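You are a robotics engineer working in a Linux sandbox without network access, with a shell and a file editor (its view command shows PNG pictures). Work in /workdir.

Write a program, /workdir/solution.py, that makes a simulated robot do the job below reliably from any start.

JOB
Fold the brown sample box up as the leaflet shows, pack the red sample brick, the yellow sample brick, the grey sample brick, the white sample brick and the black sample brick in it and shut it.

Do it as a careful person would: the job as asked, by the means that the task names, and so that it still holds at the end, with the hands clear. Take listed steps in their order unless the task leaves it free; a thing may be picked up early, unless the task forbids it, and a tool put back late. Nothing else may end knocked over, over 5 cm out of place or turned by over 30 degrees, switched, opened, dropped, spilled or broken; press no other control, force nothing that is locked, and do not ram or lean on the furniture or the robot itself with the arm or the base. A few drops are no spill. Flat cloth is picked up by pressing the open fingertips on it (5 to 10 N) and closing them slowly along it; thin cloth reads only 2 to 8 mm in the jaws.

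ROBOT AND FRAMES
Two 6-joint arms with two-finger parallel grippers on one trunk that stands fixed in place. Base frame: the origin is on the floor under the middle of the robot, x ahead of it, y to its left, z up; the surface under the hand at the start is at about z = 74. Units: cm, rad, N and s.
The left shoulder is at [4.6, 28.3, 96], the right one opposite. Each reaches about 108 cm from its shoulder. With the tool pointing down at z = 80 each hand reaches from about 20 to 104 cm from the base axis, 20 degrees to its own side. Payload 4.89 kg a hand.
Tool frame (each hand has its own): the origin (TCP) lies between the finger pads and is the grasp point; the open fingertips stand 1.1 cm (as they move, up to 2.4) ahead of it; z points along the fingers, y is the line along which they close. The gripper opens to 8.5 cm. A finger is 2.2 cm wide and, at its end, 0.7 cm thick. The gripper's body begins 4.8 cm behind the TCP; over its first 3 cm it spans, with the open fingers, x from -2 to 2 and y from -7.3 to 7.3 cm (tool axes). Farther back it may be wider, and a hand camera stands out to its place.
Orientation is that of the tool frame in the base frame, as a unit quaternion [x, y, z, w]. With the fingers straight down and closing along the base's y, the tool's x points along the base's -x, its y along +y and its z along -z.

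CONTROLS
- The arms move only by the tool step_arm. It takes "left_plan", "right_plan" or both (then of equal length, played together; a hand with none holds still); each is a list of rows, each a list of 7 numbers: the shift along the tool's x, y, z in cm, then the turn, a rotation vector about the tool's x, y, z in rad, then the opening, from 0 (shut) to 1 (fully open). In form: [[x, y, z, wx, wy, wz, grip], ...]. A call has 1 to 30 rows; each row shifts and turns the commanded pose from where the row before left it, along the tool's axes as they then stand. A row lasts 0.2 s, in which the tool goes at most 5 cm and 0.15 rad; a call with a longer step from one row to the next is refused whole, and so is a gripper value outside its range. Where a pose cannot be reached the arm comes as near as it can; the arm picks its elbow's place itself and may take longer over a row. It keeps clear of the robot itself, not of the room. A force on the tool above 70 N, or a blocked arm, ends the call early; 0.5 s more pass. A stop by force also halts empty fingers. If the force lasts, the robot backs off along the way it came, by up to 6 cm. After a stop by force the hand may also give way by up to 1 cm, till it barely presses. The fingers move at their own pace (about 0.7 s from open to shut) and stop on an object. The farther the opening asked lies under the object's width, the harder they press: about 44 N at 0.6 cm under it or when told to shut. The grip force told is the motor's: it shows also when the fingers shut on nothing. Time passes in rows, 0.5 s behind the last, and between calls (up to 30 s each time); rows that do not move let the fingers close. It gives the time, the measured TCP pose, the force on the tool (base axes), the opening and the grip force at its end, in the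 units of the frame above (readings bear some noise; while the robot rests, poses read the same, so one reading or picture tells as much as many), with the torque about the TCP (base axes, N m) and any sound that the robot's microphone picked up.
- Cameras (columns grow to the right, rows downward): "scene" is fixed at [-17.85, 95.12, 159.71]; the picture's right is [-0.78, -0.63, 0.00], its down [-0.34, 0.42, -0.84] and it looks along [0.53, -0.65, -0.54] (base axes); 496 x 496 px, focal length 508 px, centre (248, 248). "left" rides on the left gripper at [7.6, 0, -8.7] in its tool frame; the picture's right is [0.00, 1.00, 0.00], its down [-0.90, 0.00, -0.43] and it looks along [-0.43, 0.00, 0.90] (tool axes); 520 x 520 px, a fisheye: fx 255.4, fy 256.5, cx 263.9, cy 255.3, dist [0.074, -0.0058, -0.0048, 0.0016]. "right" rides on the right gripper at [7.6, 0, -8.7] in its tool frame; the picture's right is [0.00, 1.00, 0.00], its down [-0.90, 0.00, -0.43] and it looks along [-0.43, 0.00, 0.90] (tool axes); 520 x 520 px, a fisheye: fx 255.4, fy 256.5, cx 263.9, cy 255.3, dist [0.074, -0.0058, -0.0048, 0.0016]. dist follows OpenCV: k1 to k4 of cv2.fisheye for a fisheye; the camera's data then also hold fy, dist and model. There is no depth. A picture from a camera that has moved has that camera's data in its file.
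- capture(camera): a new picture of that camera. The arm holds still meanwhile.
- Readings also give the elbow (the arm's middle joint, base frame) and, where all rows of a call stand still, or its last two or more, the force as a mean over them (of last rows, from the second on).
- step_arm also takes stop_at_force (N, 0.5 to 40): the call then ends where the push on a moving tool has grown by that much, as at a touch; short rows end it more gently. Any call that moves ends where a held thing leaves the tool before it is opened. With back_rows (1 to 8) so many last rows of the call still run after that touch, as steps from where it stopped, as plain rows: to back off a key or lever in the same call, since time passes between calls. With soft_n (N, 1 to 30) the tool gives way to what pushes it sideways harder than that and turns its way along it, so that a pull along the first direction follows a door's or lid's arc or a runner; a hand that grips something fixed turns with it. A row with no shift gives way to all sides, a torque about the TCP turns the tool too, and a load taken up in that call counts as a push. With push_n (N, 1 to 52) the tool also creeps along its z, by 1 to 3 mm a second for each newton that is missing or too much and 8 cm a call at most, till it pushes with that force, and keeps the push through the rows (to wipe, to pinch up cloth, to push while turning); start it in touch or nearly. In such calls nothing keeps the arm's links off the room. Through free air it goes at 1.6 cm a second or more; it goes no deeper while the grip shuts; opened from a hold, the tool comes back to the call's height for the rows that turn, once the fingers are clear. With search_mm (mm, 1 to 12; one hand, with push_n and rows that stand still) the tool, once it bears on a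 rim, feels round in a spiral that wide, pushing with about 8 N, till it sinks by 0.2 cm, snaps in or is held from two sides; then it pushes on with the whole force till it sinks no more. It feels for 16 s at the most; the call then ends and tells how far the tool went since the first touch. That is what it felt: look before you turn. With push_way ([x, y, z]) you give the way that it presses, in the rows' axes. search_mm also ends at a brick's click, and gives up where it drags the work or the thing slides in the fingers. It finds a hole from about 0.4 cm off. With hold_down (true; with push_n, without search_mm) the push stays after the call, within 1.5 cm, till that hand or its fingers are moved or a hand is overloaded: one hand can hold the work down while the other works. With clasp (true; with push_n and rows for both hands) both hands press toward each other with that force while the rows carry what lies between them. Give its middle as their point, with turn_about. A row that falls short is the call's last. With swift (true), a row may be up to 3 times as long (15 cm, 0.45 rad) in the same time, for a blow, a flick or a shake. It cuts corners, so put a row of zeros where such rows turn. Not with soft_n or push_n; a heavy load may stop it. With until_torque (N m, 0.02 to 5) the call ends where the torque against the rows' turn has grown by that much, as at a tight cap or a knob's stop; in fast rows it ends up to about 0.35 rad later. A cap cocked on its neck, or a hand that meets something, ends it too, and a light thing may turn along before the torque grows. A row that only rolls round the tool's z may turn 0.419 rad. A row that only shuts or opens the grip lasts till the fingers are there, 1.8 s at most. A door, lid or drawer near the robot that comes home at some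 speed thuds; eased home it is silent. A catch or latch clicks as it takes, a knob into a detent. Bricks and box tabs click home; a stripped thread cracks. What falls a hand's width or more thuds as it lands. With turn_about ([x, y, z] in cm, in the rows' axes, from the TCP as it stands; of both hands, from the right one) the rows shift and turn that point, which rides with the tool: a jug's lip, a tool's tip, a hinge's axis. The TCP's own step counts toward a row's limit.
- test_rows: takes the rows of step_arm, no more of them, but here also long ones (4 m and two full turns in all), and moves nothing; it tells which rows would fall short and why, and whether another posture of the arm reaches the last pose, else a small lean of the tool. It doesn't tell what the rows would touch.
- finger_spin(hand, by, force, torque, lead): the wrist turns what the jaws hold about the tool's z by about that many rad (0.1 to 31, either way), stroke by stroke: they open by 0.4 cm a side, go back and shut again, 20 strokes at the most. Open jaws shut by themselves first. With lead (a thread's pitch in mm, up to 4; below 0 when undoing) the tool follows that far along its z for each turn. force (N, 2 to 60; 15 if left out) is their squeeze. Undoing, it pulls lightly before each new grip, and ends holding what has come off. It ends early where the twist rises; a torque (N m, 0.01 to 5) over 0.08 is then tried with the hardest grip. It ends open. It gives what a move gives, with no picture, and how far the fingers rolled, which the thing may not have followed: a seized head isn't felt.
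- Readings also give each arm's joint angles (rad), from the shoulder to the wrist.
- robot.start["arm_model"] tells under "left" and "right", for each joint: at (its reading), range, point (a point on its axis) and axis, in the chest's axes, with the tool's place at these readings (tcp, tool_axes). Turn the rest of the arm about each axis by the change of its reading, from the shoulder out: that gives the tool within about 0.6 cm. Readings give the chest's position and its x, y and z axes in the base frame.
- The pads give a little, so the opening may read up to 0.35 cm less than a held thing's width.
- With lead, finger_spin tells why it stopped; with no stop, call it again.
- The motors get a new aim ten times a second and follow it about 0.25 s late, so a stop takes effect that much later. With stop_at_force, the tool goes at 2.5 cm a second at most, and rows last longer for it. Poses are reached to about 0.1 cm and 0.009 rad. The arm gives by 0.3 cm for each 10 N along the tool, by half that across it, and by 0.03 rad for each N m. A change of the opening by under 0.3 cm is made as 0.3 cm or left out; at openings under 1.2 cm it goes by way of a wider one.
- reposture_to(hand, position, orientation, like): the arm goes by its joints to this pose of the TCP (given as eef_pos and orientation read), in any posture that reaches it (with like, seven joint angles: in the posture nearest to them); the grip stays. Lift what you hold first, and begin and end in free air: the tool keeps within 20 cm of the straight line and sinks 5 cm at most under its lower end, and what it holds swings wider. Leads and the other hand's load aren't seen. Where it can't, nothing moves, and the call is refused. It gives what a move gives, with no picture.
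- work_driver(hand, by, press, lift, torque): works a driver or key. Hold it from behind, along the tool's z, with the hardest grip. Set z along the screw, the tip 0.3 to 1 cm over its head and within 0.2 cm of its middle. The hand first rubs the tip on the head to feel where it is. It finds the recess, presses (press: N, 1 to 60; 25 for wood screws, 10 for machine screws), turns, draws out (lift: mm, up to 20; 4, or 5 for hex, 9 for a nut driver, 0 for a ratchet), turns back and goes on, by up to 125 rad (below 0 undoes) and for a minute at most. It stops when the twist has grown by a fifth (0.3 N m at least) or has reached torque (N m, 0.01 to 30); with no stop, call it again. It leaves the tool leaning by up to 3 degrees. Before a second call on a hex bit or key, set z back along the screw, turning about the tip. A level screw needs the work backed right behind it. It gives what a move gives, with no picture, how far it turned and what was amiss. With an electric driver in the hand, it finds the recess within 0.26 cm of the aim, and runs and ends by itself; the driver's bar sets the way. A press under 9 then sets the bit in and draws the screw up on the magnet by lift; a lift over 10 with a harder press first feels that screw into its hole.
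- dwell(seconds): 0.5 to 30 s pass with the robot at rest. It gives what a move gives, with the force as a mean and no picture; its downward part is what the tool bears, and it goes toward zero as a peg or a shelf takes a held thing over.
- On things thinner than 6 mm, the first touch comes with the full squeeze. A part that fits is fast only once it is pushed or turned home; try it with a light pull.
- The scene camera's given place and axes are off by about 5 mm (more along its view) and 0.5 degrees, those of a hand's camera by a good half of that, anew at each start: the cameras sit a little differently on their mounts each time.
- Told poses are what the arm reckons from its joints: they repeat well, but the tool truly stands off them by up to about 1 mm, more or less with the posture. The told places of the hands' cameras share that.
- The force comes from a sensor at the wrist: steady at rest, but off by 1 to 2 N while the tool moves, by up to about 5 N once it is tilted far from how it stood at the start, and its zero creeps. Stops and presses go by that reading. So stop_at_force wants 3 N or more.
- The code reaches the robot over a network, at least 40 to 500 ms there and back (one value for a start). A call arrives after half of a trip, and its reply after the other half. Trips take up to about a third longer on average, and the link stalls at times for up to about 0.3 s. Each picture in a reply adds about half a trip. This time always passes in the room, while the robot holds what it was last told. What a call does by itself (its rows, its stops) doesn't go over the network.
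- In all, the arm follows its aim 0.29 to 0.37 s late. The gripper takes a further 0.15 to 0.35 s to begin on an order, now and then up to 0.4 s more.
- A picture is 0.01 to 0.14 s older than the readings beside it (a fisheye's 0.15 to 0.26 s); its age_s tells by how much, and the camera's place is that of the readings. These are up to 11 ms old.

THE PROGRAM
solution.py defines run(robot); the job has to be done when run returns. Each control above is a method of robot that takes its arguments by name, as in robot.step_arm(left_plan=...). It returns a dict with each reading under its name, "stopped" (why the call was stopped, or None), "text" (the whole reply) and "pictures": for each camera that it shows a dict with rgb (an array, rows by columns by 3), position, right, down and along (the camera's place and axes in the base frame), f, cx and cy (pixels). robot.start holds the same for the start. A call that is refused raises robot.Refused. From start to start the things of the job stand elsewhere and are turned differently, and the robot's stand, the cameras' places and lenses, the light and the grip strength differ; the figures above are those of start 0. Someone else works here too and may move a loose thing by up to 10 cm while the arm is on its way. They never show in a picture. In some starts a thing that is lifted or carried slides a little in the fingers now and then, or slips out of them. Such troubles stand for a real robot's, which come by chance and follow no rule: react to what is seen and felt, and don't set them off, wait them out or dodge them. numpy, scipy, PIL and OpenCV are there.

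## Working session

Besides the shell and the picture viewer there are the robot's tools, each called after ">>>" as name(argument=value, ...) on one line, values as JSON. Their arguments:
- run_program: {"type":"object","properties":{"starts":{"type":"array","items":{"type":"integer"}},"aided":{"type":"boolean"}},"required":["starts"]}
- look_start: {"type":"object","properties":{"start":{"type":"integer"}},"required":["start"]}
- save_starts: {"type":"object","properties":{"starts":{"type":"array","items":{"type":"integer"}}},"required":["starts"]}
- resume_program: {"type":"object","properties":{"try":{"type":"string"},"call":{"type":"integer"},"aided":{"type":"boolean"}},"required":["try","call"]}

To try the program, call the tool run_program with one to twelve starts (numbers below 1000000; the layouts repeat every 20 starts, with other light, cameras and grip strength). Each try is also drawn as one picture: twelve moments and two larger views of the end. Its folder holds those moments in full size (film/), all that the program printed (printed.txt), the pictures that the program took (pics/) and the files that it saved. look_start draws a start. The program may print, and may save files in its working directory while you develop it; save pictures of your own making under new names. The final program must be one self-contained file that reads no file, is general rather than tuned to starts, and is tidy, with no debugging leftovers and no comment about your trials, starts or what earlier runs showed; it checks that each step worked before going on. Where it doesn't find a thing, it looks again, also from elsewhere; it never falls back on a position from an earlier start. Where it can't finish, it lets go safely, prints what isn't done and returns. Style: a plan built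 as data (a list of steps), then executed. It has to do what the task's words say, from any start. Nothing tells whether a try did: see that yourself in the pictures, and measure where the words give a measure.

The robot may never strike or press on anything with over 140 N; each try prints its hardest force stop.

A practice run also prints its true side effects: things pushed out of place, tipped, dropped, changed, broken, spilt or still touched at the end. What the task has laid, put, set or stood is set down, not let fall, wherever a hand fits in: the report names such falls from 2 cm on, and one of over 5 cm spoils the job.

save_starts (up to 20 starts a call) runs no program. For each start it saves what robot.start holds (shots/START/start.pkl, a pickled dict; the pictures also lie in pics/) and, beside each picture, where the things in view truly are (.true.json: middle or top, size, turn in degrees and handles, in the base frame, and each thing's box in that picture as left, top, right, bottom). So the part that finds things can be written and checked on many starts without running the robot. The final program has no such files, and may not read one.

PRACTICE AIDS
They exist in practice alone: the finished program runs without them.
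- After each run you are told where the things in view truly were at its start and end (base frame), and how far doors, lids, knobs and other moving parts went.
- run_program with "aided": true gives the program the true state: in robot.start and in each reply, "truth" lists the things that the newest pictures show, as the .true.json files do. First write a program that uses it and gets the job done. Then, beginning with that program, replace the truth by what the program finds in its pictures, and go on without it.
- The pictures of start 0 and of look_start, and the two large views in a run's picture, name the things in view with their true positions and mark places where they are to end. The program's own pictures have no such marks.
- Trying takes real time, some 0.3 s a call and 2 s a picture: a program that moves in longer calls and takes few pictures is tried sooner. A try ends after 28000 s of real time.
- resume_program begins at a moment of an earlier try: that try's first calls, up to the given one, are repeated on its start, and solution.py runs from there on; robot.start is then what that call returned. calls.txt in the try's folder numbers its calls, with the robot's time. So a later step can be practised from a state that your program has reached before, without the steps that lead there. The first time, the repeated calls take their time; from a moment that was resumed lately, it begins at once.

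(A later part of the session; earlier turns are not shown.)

```bash
cd /workdir; ls runs/046_start7/state*; grep -E "BRICKS|PRINT" runs/046_start7/log.txt | cut -c1-200 | tail -22; cat tmp/dbg.py | head -40; cat tmp/lib.py
```

```text
runs/046_start7/state_00_64.pkl
runs/046_start7/state_01_141.pkl
runs/046_start7/state_02_165.pkl
runs/046_start7/state_03_196.pkl
runs/046_start7/state_04_228.pkl
runs/046_start7/state_05_241.pkl
runs/046_start7/state_06_274.pkl
runs/046_start7/state_07_287.pkl
runs/046_start7/state_08_320.pkl
runs/046_start7/state_09_333.pkl
runs/046_start7/state_10_364.pkl
runs/046_start7/state_11_400.pkl
[44 65s]   BRICKS red(45.4,-43.0,63,h1.9)err([-0.22  0.13],3) grey(54.2,-38.5,128,h1.9)err([0.03 0.11],-1) yellow(38.9,-31.1,162,h1.9)err([0.37 0.06],0) black(45.3,11.6,110,h1.9)err([ 0.2  -0.05],-1) 
[68 127s]   BRICKS red(45.4,-43.1,66,h1.9)err([-0.11  0.17],-0) grey(54.1,-38.5,128,h1.9)err([0.05 0.01],-1)
[83 150s]   BRICKS yellow(39.4,-31.2,161,h1.9)err([0.91 0.16],1) grey(54.3,-38.5,128,h1.9)err([0.08 0.18],-1)
[98 178s]   BRICKS yellow(38.7,-31.1,162,h1.9)err([0.25 0.01],-0)
[122 234s]   BRICKS black(45.4,11.6,101,h1.9)err([0.19 0.03],8) white(35.7,12.3,60,h1.9)err([0.14 0.11],-2)
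[196 395s]   BRICKS red(46.2,-51.1,66,h1.9)err([-0.46  0.1 ],-0)
[207 419s]   BRICKS red(46.2,-51.1,66,h1.9)err([-0.46  0.1 ],-0)
[215 435s]   BRICKS yellow(80.2,-14.8,167,h1.9)err([-0.36 -0.28],-5)
[349 725s]   BRICKS red(46.1,-51.4,65,h1.9)err([-0.14  0.16],1) grey(44.6,-61.9,127,h1.9)err([-0.02  0.3 ],1)
[371 766s]   BRICKS yellow(80.5,-14.4,162,h1.9)err([-0.11  0.13],0)
[375 770s]   BRICKS yellow(80.5,-14.4,162,h1.9)err([-0.1   0.15],0)
[375 770s] PRINT Could not pack the yellow brick: the arms have no room to move brick.
[382 788s]   BRICKS yellow(80.6,-14.4,162,h1.9)err([-0.09  0.14],0)
[386 792s]   BRICKS yellow(80.5,-14.4,162,h1.9)err([-0.12  0.14],0)
[386 792s] PRINT Could not pack the yellow brick: the arms have no room to move brick.
[393 812s]   BRICKS yellow(80.6,-14.4,162,h1.9)err([-0.08  0.16],0)
[397 816s]   BRICKS yellow(80.5,-14.5,162,h1.9)err([-0.09  0.11],0)
[397 816s] PRINT Could not pack the yellow brick: the arms have no room to move brick.
[400 826s] PRINT 400 826s pack the yellow brick: FAILED (51,-30,-114) Fw=89 Iw=90 RBe=93 RFe=90 Rw=-1 Rs=89 Wt=89
[400 826s] PRINT Not done: pack the yellow brick; pack the grey brick; pack the white brick; pack the black brick; fold the left wing in; fold the right wing in; fold the flap in; shut the lid; take t
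[400 826s] PRINT 400 calls, 826 s, real 1401 s; Bw=37 Fw=89 Iw=90 LBe=95 LFe=90 Lw=1 Ls=90 RBe=93 RFe=90 Rw=-1 Rs=89 Wt=89
import sys; sys.argv=sys.argv[:1]+sys.argv[1:]
__name__='x'; exec(open('/workdir/tmp/fake.py').read())
from collections import Counter
WHY=Counter(); old=Rehearsal.play
def play(self,paths,step,**o):
    try: return old(self,paths,step,**o)
    except Trouble as e:
        st=[f.name for f in traceback.extract_stack() if f.filename=='solution.py' and f.name not in('rehearse','choose','perform','move','play','dry')]
        for hand in paths:
            at=self.aims[hand]
            if str(e)=='out of reach': WHY[(*st[-3:],hand,'reach')]+=1; continue
            own,whole,slack=self.bulk(hand); other=self.bulk(OTHER[hand])[1]; w=[self.arms[n].wrist(self.aims[n]) for n in HANDS]; q=self.arms[hand].inverse(at)
            L=self.arms[hand].limits
            m={'joint%d'%(np.argmin(np.minimum(q-L[:,0],L[:,1]-q)-9*((np.arange(6)==4)&(q<0.22)))+1):20*(slack-.06),'arms':np.min(cdist(whole[:,:3],other[:,:3])-whole[:,3:]-other[:,3])-.5,'ground':np.min(self.scene.ground.clearance(whole[:,:3])-whole[:,3])-1.5,'table':4*(np.min((whole[:,2]-whole[:,3])[whole[:,3]>2])-TABLE-.5)}
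            k=min(m,key=m.get); WHY[(*st[-3:],hand,k)]+=1; LAST[k]=(hand,tip_of(at).round(1),round(m[k],1),*([part(i) for i in np.unravel_index(np.argmin(cdist(whole[:,:3],other[:,:3])-whole[:,3:]-other[:,3]),(len(whole),)*2)] if k=='arms' else [part(np.argmin(self.scene.ground.clearance(whole[:,:3])-whole[:,3]))] if k=='ground' else []))
        raise
def part(i):
    for n,k in (('body',6),('palm',3),('cam',6),('fing',14),('upper',11),('elb',4),('fore',13),('w1',5),('w2',5)):
        if i<k: return n
        i-=k
LAST={}; Rehearsal.play=play
oldc=Hands.choose
def choose(self,skill,*a,**k):
    if not isinstance(self,Rehearsal): WHY.clear()
    return oldc(self,skill,*a,**k)
Hands.choose=choose
for i in map(int,sys.argv[1:]):
    r,job=dry(i,len(sys.argv)==2)
    for k,n in WHY.most_common(8): print('   ',n,k)
    print(LAST)
def gmap(job,f='/workdir/tmp/g.png'):
    g=job.scene.ground; im=np.zeros(g.grid.shape+(3,),np.uint8); im[g.to_edge>0]=(60,120,60); im[g.clearance(np.insert(g.grid.points(),2,74,axis=2))<0.2]=(200,200,200)
    if job.keep_out is not None: im[job.keep_out==0]//=2
    im[g.grid.draw(job.scene.solids())>0]=(60,130,190); im[g.grid.draw([b.corners() for b in r.bricks.values()])>0]=(0,0,255); im[g.grid.draw([r.leaf])>0,0]=255
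    cv2.imwrite(f,cv2.resize(im[::-1,::-1],None,fx=2,fy=2,interpolation=0))
gmap(job)
import sys,pickle,json,time,glob,traceback
import __main__
exec(compile(''.join(open(f'/workdir/src/{f}.py').read() for f in 'a_base b_vision c_motion d_skills e_job'.split()),'solution.py','exec'),__main__.__dict__)
```

View /workdir/runs/046_start7/film.png

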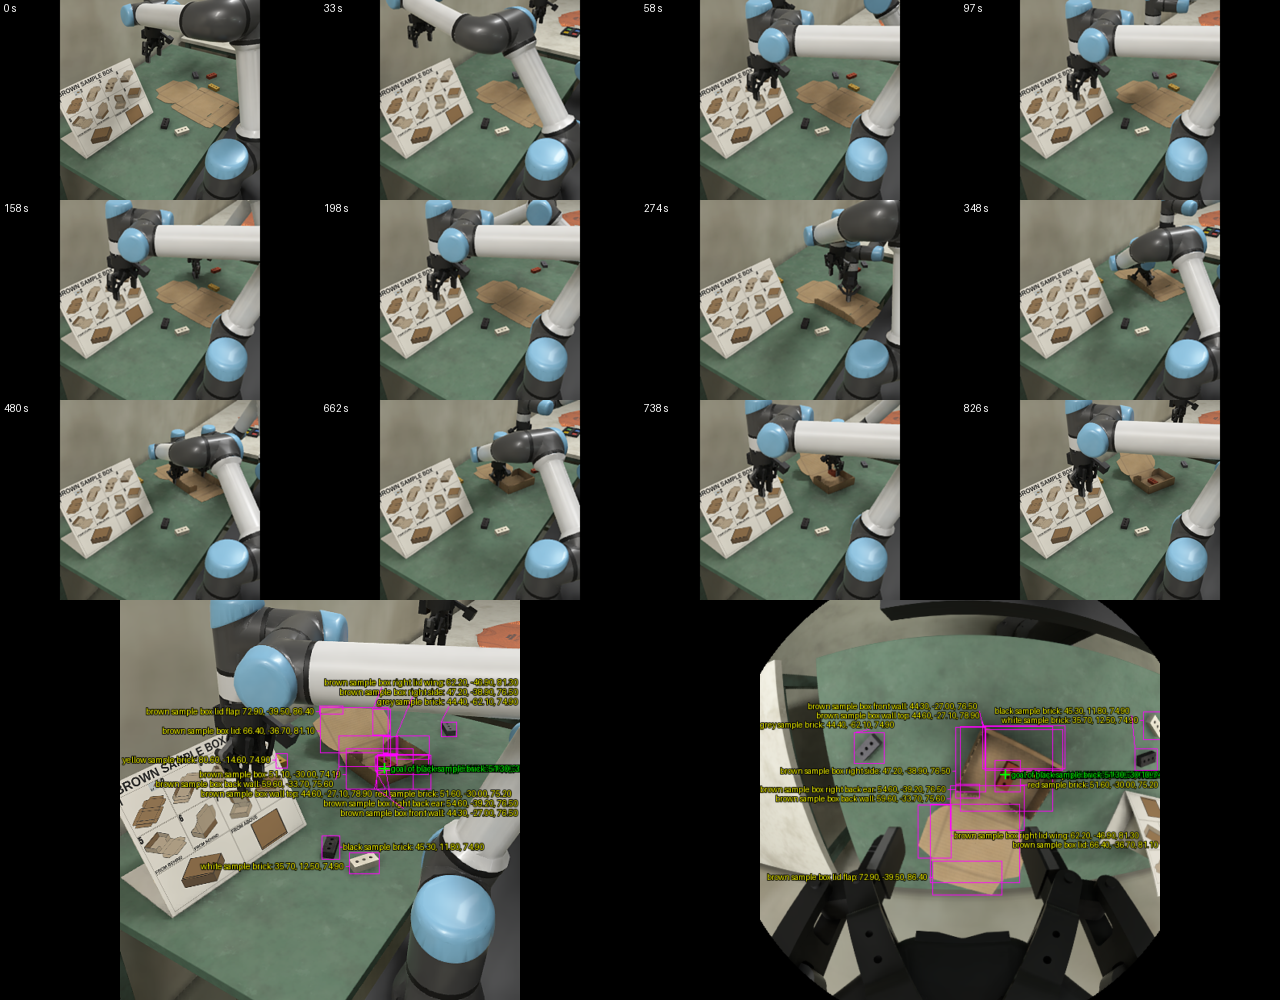

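```bash
cd /workdir; ls; wc -l src/*.py; cat build.sh; cat src/e_job.py
```

```text
__pycache__
build.sh
dev
pics
runs
shots
solution.py
src
start0
tmp
  162 src/a_base.py
  296 src/b_vision.py
  382 src/c_motion.py
  383 src/d_skills.py
  500 src/e_job.py
 1723 total
#!/bin/bash
# usage: build.sh [extra files appended for practice]
cd /workdir; cat src/a_base.py src/b_vision.py src/c_motion.py src/d_skills.py src/e_job.py "$@" > solution.py; python3 -m py_compile solution.py && wc -l solution.py

# ------------------------------------------------------------- rehearsals of whole stages, for planning

def start_side(hands, side, holder, v, swing, flip):
    """Folds a side wall wherever the blank lies."""
    press_floor(hands, holder, vec(-3 * side, v, 0), turn(Z, swing) @ (-side * U))
    fold_side(hands, OTHER[holder], side, v, flip)


def move_blank(hands, hand, side, flip, places):
    park(hands, OTHER[hand])
    pinch_side(hands, hand, side, flip)
    carry(hands, hand, places)
    let_go(hands, hand)


def form_tray(hands, place, first_side):
    """All that is done with the box at the work place, up to the packing."""
    hands.scene.box = place
    if hands.scene.room_at(place) < 0:
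        raise Trouble('no room for the blank')
    hands.scene.folds[SIDE[first_side] + ' side'] = 84
    start_side(hands, -first_side, SIDE[first_side], 0, 0, first_side)
    for side in (-1, 1):
        for hand in sorted(HANDS, key=lambda name: -hands.aims[name].p[2]):
            park(hands, hand)
        pinch_side(hands, SIDE[-side], -side)
        for end in (-1, 1):
            fold_ear(hands, SIDE[side], side, end)
    roll_front(hands, 'right', 'left')
    draw_tabs_down(hands, 'right')
    seat_front(hands, 'right')
    raise_back(hands, 'right', 'left', 1)


def fold_wing(hands, side, slant, width=1.85):
    if hands.scene.folds.get(SIDE[side] + ' wing', 0) < 62:
        bend_flange(hands, 'right', side, slant, 130)
    crimp_wing(hands, 'right', side, slant, width)


def work_on_lid(hands, places, side, slant):
    """Takes the box to where a wing is folded; after the right wing the lid is shut there too."""
    if hands.scene.room_at(places[-1]) < 0:
        raise Trouble('no room for the box')
    carry(hands, 'left', places)
    fold_wing(hands, side, slant)
    if side > 0:
        bend_flange(hands, 'right', 0, 60, 115)
        park(hands, 'right')
        let_go(hands, 'left')
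        shut_lid(hands, 'right', 'left')


# ----------------------------------------------------------------------------------- the job

WORK_PLACES = [Place(x, y, yaw) for x in (47, 51, 55, 59) for y in range(2, -35, -4) for yaw in (-90, -102, -114)]
WING_PLACES = {
    -1: [Place(x, y, yaw) for yaw in (180, -170) for y in (0, -6, -12, -18) for x in (55, 59, 51)],
    1: [Place(x, y, yaw) for yaw in (-150, -140) for y in (-11, -16, -21) for x in (47, 50, 53, 56)],
}
SEARCH_SPOTS = [(x, y) for y in (20, -20, 42, -42) for x in (42, 68)]
SLOTS = dict(zip(BRICKS, (0, 3.4, 6.8, -3.4, -6.8)))


class Job:
    """The steps of the job and their checks. Each raises Trouble where something is amiss."""

    def __init__(self, robot):
        self.robot, self.scene = robot, Scene()
        self.hands = Hands(robot, self.scene)
        self.cameras = {hand: Camera() for hand in HANDS}
        self.holding, self.packed = {}, []
        self.first_side = self.start_options = self.work_place = self.keep_out = self.slant = None

    # ---- looking

    def capture(self, hand):
        picture = self.hands.call(self.robot.capture, camera=hand)['pictures'][hand]
        return View(picture, self.cameras[hand], self.hands.spheres())

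    def look(self, hand, point, heights, yaw=0.0, slants=(0,)):
        """A view of a point from above, or slanted along the yaw, or from as near to that as the hand can get."""
        aside = vec(0, 1 if hand == 'left' else -1, 0)
        rolls = sorted((yaw, yaw + 180), key=lambda roll: -sin(roll) * aside[1] - cos(roll))
        leans = [turn(turn(Z, yaw) @ V, slant) for slant in slants]
        self.hands.perform(hover, [(hand, vec(*point[:2], 0) + height * lean @ Z + shift * aside, roll, lean)
                                   for height in heights for shift in (0, 5, 11) for lean in leans
                                   for roll in (*rolls, rolls[0] + 60, rolls[0] - 60)], enough=1)
        return self.capture(hand)

    def note_bricks(self, views):
        """Takes in where the views show loose bricks, and gives their names."""
        scene, found = self.scene, {}
        for _, name, brick in sorted(itertools.chain(*map(find_bricks, views)), key=lambda seen: seen[0]):
            spot = brick.place.origin
            if name not in self.packed and scene.ground.inside(spot) > 0 and scene.ground.clearance(spot) > 0:
                found[name] = brick
        scene.bricks.update(found)
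        return found

    def see(self, hand, unsure=None, slants=(0,)):
        """Finds the box again; unsure names the creases that may stand at any of the angles given."""
        scene, unsure = self.scene, unsure or {}
        for heights in ((30, 38), (42, 48)):
            view = self.look(hand, np.vstack(scene.solids()).mean(0), heights, scene.box.yaw, slants)
            for search in (False, True):
                place, folds = scene.box, dict(scene.folds)
                if search:
                    place = search_box([view], folds, place, 14, place.yaw + np.arange(-60, 61, 3))
                for name, angles in unsure.items():
                    folds[name] = search_fold(view, place, folds, name, angles)
                doubts = {name: 10 if name in unsure else 4 for name in folds
                          if name.endswith(('side', 'wing', 'back wall', 'lid', 'flap'))}
                place, folds, agreeing = fit_box([view], place, folds, doubts)
                if agreeing > 20 and misfit(view, box_solids(place, folds), scene.ground) < 12:
                    scene.box = place
                    scene.folds.update({name: folds[name] for name in folds
                                        if name in unsure or name.endswith(('side', 'back wall', 'lid'))})
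                    self.note_bricks([view])
                    return view
        raise Trouble('the box does not look as it should')

    def measure(self, hand, name, low, high, angles=range(0, 121, 5), slants=(0,)):
        self.see(hand, {name: angles}, slants)
        if not low <= self.scene.folds[name] <= high:
            raise Trouble(f'the {name} stands at {self.scene.folds[name]:.0f} degrees')

    def search_for(self, name):
        """Looks from one place after another until a brick is seen."""
        for x, y in SEARCH_SPOTS:
            hand = 'left' if y > 0 else 'right'
            self.free(OTHER[hand])
            if name in self.note_bricks([self.look(hand, (x, y), (40, 48))]):
                return
        raise Trouble(f'the {name} brick is not to be seen')

    def survey(self):
        """Finds the table, what stands on it, the blank and the bricks; the blank shows how the cameras sit."""
        scene, hands, cameras = self.scene, self.hands, list(self.cameras.values())
        first, views = [self.capture(hand) for hand in HANDS], []
        for hand in HANDS:
            hands.rise(hand, 34)
        for hand in sorted(HANDS, key=lambda name: -abs(hands.aims[name].p[1])):
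            park(hands, hand)
        for hand, side in zip(HANDS, (1, -1)):
            for x, y, roll in ((52, 38, 90), (52, 10, 90), (48, 8, 0), (70, 14, 0)):
                hands.perform(hover, [(hand, vec(x, y * side, 45), roll * side * flip) for flip in (1, -1)])
                views.append(self.capture(hand))
            park(hands, hand)
        place = search_box(views, {}, Place(55, 0, 0), 45, range(0, 360, 4))
        scene.box = fit_box(views, place, {}, {}, cameras)[0]
        scene.ground = Ground(first + views, scene.solids())
        self.note_bricks(views)
        for hand in HANDS:
            for yaw in (0, 90):
                views.append(self.look(hand, scene.box.to_base(4 * V), (30 + yaw / 15, 44), scene.box.yaw + yaw))
            park(hands, hand)
        scene.box, _, agreeing = fit_box(views, scene.box, {}, {}, cameras)
        if agreeing < 500 or max(misfit(view, scene.solids(), scene.ground) for view in views) > 25:
            raise Trouble('the views of the blank disagree')

    def check_bricks(self):
        for name in BRICKS:
            if name not in self.scene.bricks:
                self.find_brick(name)

    # ---- holding

    def release(self, hand):
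        """Ends a hold, once the other hand is out of the way."""
        if hand in self.holding:
            park(self.hands, OTHER[hand])
            if self.holding.pop(hand) != 'floor':
                let_go(self.hands, hand)
            self.hands.rise(hand, 10)

    def free(self, hand):
        self.release(hand)
        park(self.hands, hand)

    def hold_side(self, side):
        """Has the hand on that side pinch the side wall, while the other one has just seen the box."""
        holder = SIDE[side]
        if self.holding.get(holder) != 'side':
            self.free(OTHER[holder])
            self.release(holder)
            self.see(holder)
            pinch_side(self.hands, holder, side)
            self.holding[holder] = 'side'
            self.see(OTHER[holder])

    def hold_front(self):
        if self.holding.get('left') != 'front':
            self.free('right')
            self.release('left')
            self.see('left')
            pinch_front(self.hands, 'left')
            self.holding['left'] = 'front'

    def withdraw(self):
        """Sets down what is held, lets go and takes both hands away."""
        hands = self.hands
        for hand in HANDS:
            hands.settle(hand)
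            if hand not in self.holding and hands.aims[hand].width < hands.opening(hand) - 0.6:
                hands.play({hand: [shifted(hands.aims[hand], Z * (TABLE - tip_of(hands.aims[hand])[2]))]}, 1,
                           stop_at_force=5)
                hands.grip(hand, hands.opening(hand) + 1)
        for hand in sorted(HANDS, key=lambda name: (name in self.holding, -hands.aims[name].p[2])):
            self.free(hand)

    # ---- making room

    def plan_start(self):
        """Chooses the side wall to begin with and the work place, and marks the space that this takes."""
        scene, hands = self.scene, self.hands
        for hand in HANDS:
            self.free(hand)
        options = [(side, holder, v, swing, flip) for v, swing in ((0, 0), (0, 40), (0, -40), (4, 0), (-4, 0))
                   for side in (1, -1) for holder in HANDS for flip in (1, -1)]
        bricks, scene.bricks = scene.bricks, {}
        try:
            self.start_options = hands.choose(start_side, options, enough=3)
            self.first_side = side = self.start_options[0]
            places = sorted(WORK_PLACES, key=lambda at: at.distance(scene.box) + 2 * abs(at.x - 52) + abs(at.yaw + 90))
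            self.work_place = hands.choose(form_tray, [(place, side) for place in places], enough=1)[0]
            start = hands.rehearse(start_side, *self.start_options)
            swept = start.swept + hands.rehearse(form_tray, self.work_place, side).swept
            for hand in sorted(HANDS, key=lambda name: name == self.start_options[1]):
                park(start, hand)
            places = start.choose(move_blank, self.carry_options(), enough=1)[-1]
        finally:
            scene.bricks = bricks
        grid, spheres = scene.ground.grid, np.vstack(swept)
        taken = grid.draw([corners for place in [scene.box] + places for corners in box_solids(place, {})])
        taken |= grid.draw([self.work_place.to_base(np.array([(u, v, 0) for u in (-18, 18) for v in (11, 31)]))])
        for x, y, z, radius in spheres[spheres[:, 2] - spheres[:, 3] < TABLE + 2.5]:
            taken |= grid.draw([vec(x, y) + radius * np.array([(1, 1), (1, -1), (-1, 1), (-1, -1)])])
        self.keep_out = grid.distance_to(taken)

    def carry_options(self):
        start, goal = self.scene.box, self.work_place
        spin = wrap(goal.yaw - start.yaw)
        ways = [way(start, goal, turning, middle)
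                for middle in (None, (goal.x, goal.y), (goal.x, goal.y - 10), (goal.x - 6, goal.y - 16))
                for turning in ([spin] if abs(spin) < 120 else [spin, spin - np.copysign(360, spin)])]
        return [(hand, self.first_side, flip, places) for places in ways
                for hand in (SIDE[self.first_side], SIDE[-self.first_side]) for flip in (-1, 1)]

    def bricks_in_the_way(self):
        grid = self.scene.ground.grid
        return [name for name, brick in self.scene.bricks.items()
                if grid.read(self.keep_out, surface([brick.corners()])).min() < 1.2]

    def find_brick(self, name):
        """Looks at a brick from close by, and for it where it is no longer there. Gives the hand that is over it."""
        scene = self.scene
        for _ in range(4):
            if name not in scene.bricks:
                self.search_for(name)
            known = scene.bricks[name].place
            hand = 'left' if known.y > scene.box.y else 'right'
            self.free(OTHER[hand])
            self.release(hand)
            if name not in self.note_bricks([self.look(hand, known.origin, (24, 32, 42), known.yaw + 90)]):
                del scene.bricks[name]
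            elif scene.bricks[name].place.distance(known) < 4:
                return hand
        raise Trouble(f'the {name} brick is not to be found')

    def brick_options(self, hand, name, places, floor, heights, axes):
        options = [(hand, name, sign * axis, leeway, place, flip, floor, heights) for place in places
                   for leeway in (2.1, 1.3) for axis in axes for sign in (1, -1) for flip in (1, -1)]
        return self.hands.choose(move_brick, options, enough=4, avoid=self.scene.raised_points(without=name))

    def put_aside(self, name):
        """Moves a brick to the nearest free spot."""
        scene, grid, hand = self.scene, self.scene.ground.grid, self.find_brick(name)
        points, old = grid.points(), scene.bricks[name].place
        free = (self.keep_out > 6) & (scene.ground.to_edge > 7)
        for other, brick in scene.bricks.items():
            if other != name:
                free &= np.linalg.norm(points - brick.place.origin[:2], axis=-1) > 10.5
        spots = points[free & (points[..., 0] > 32) & (np.linalg.norm(points, axis=-1) < 85)]
        spots = spots[scene.ground.clearance(np.insert(spots, 2, TABLE, axis=1)) > 10]
        costs = np.linalg.norm(spots - old.origin[:2], axis=-1)
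        costs += 30 * ((spots[:, 1] > scene.box.y) != (old.y > scene.box.y))
        places = [Place(*spot, old.yaw) for spot in spots[np.argsort(costs)][:600:100]]
        move_brick(self.hands, *self.brick_options(hand, name, places, 0, (3.2, 7, 12, 24), (U, V)))

    def make_room(self):
        """Moves the bricks aside that lie where the blank or the hands will be."""
        for _ in range(2 * len(BRICKS)):
            for name in self.bricks_in_the_way()[:1]:
                self.put_aside(name)
        if self.bricks_in_the_way():
            raise Trouble('bricks are still in the way')

    # ---- the tray

    def fold_first_side(self):
        scene = self.scene
        for _ in range(4):
            if self.start_options is None:
                self.plan_start()
            planned = scene.box
            self.make_room()
            side, holder, v, swing, flip = self.start_options
            self.free(OTHER[holder])
            self.see(holder, {SIDE[side] + ' side': range(0, 121, 5)})
            if scene.box.near(planned, 1.5, 4) and not self.bricks_in_the_way():
                press_floor(self.hands, holder, vec(-3 * side, v, 0), turn(Z, swing) @ (-side * U))
                self.holding[holder] = 'floor'
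                self.see(OTHER[holder])
                if scene.box.near(planned, 1.5, 4):
                    return fold_side(self.hands, OTHER[holder], side, v, flip)
            self.start_options = None
        raise Trouble('the blank does not stay where it was seen')

    def check_first_side(self):
        self.measure(OTHER[self.start_options[1]], SIDE[self.first_side] + ' side', 76, 100)

    def bring_to_work_place(self):
        for hand in HANDS:
            self.release(hand)
        self.make_room()
        hand, side, flip, _ = self.hands.choose(move_blank, self.carry_options(), enough=1)
        self.free(OTHER[hand])
        self.see(hand)
        options = [option for option in self.carry_options() if option[0] == hand]
        self.holding[hand] = 'side'
        self.hands.perform(move_blank, options, enough=1)
        del self.holding[hand]
        self.see(hand)

    def check_work_place(self):
        if not self.scene.box.near(self.work_place, 2.5, 7):
            raise Trouble('the blank is not at the work place')

    def fold_second_side(self):
        side = -self.first_side
        self.make_room()
        self.free(SIDE[side])
        self.see(SIDE[-side], {SIDE[side] + ' side': range(0, 121, 5)})
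        press_floor(self.hands, SIDE[-side], vec(-3 * side, 0, 0), -side * U)
        self.holding[SIDE[-side]] = 'floor'
        self.see(SIDE[side])
        fold_side(self.hands, SIDE[side], side, 0, -side)

    def check_second_side(self):
        self.measure(SIDE[-self.first_side], SIDE[-self.first_side] + ' side', 76, 100)

    def fold_ear(self, side, end):
        self.hold_side(-side)
        fold_ear(self.hands, SIDE[side], side, end)

    def check_ear(self, side, end):
        self.measure(SIDE[side], f'{SIDE[side]} {"back" if end > 0 else "front"} ear', 70, 120, range(3, 121, 10))

    def roll_front(self):
        hands = self.hands
        self.hold_side(-1)
        hands.clicks = 0
        roll_front(hands, 'right', 'left')
        self.scene.folds.update({'left side': 90, 'right side': 90})
        for width in (0.6, 0, 0.7):
            draw_tabs_down(hands, 'right', width)
            seat_front(hands, 'right')
            if hands.clicks >= 2:
                return
            hands.move('right', [astride_front(8, 3.2)] * 3 + [astride_front(1.6, 3.2)])
        raise Trouble('the tabs did not click')

    def check_front(self):
        self.see('right')

    def raise_back(self):
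        self.hold_side(-1)
        raise_back(self.hands, 'right', 'left', 1)

    def check_back(self):
        self.measure('right', 'back wall', 28, 60, range(0, 91, 4))

    # ---- packing

    def pack(self, name):
        scene = self.scene
        if self.holding:
            self.release('left')
            self.free('right')
            self.see('left')
        slot = Place(*scene.box.to_base(vec(SLOTS[name], 0.3, 0))[:2], scene.box.yaw + 90)
        for crowded in (False, True):
            if crowded:
                self.put_aside(name)
            hand = self.find_brick(name)
            try:
                options = self.brick_options(hand, name, [slot], CARD, (6.5, 10, 17, 24), (U,))
            except Trouble:
                continue
            move_brick(self.hands, *options)
            self.packed.append(name)
            del scene.bricks[name]
            return
        raise Trouble(f'the {name} brick cannot be taken by its ends')

    def check_packed(self, name):
        hand = min(HANDS, key=lambda h: np.linalg.norm(self.hands.aims[h].p - self.scene.box.origin))
        view = self.see(hand)
        top = self.scene.box.to_base(np.array([(SLOTS[name] + u, 0.3 + v, 2.1)
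                                               for u in (-0.9, 0, 0.9) for v in np.linspace(-2.5, 2.5, 9)]))
        kinds = view.read(view.cast(top)[None])[1]
        if np.mean(kinds == {'red': RED, 'yellow': YELLOW}.get(name, PLAIN)) < 0.4:
            self.packed.remove(name)
            raise Trouble(f'the {name} brick is not in its place')

    # ---- the lid

    def place_for_wing(self, side):
        scene = self.scene
        self.hold_front()
        self.free('right')
        options = [(way(scene.box, place, wrap(place.yaw - scene.box.yaw)), side, slant)
                   for place in WING_PLACES[side] for slant in ((40, 48) if side < 0 else (52, 44))]
        places, _, self.slant = self.hands.choose(work_on_lid, options, enough=0.5)
        carry(self.hands, 'left', places)
        self.hands.press('left', -24 * Z, 5, hold_down=True)
        self.see('right')

    def fold_wing(self, side):
        self.place_for_wing(side)
        fold_wing(self.hands, side, self.slant)

    def check_wing(self, side):
        self.measure('right', SIDE[side] + ' wing', 84, 105)

    def fold_flap(self):
        if not self.holding:
            self.place_for_wing(1)
        bend_flange(self.hands, 'right', 0, 60, 115)

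    def check_flap(self):
        self.measure('right', 'flap', 45, 80)

    def shut_lid(self):
        self.release('left')
        self.see('right')
        park(self.hands, 'right')
        shut_lid(self.hands, 'right', 'left')

    def check_shut(self):
        self.free('left')
        self.hands.wait(3)
        self.measure('right', 'lid', 86, 100, range(0, 96, 4), slants=(40, -40))


Step = namedtuple('Step', 'name action check arguments', defaults=(None, ()))

PLAN = [
    Step('find the blank and the bricks', Job.survey, Job.check_bricks),
    Step('fold one side wall up', Job.fold_first_side, Job.check_first_side),
    Step('bring the blank in front of the robot', Job.bring_to_work_place, Job.check_work_place),
    Step('fold the other side wall up', Job.fold_second_side, Job.check_second_side),
    *[Step(f'fold the {SIDE[side]} {end_name} ear in', Job.fold_ear, Job.check_ear, (side, end))
      for side in (-1, 1) for end, end_name in ((-1, 'front'), (1, 'back'))],
    Step('fold the front wall up and over, and click its tabs home', Job.roll_front, Job.check_front),
    Step('fold the back wall up', Job.raise_back, Job.check_back),
    *[Step(f'pack the {name} brick', Job.pack, Job.check_packed, (name,)) for name in BRICKS],
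    *[Step(f'fold the {SIDE[side]} wing in', Job.fold_wing, Job.check_wing, (side,)) for side in (-1, 1)],
    Step('fold the flap in', Job.fold_flap, Job.check_flap),
    Step('shut the lid', Job.shut_lid, Job.check_shut),
    Step('take the hands away', Job.withdraw),
]


def attempt(job, step, tries=3):
    """Does a step and checks it; after a failure the hands let go and it is tried again."""
    for _ in range(tries):
        try:
            step.action(job, *step.arguments)
            if step.check:
                step.check(job, *step.arguments)
            return True
        except (Trouble, job.robot.Refused) as trouble:
            print(f'Could not {step.name}: {trouble}.')
        try:
            job.withdraw()
        except (Trouble, job.robot.Refused) as trouble:
            print(f'Could not take the hands away: {trouble}.')
    return False


def run(robot):
    job = Job(robot)
    for index, step in enumerate(PLAN):
        if not attempt(job, step):
            print('Not done: ' + '; '.join(left.name for left in PLAN[index:]) + '.')
            return
    print('The box is folded, packed and shut.')
```

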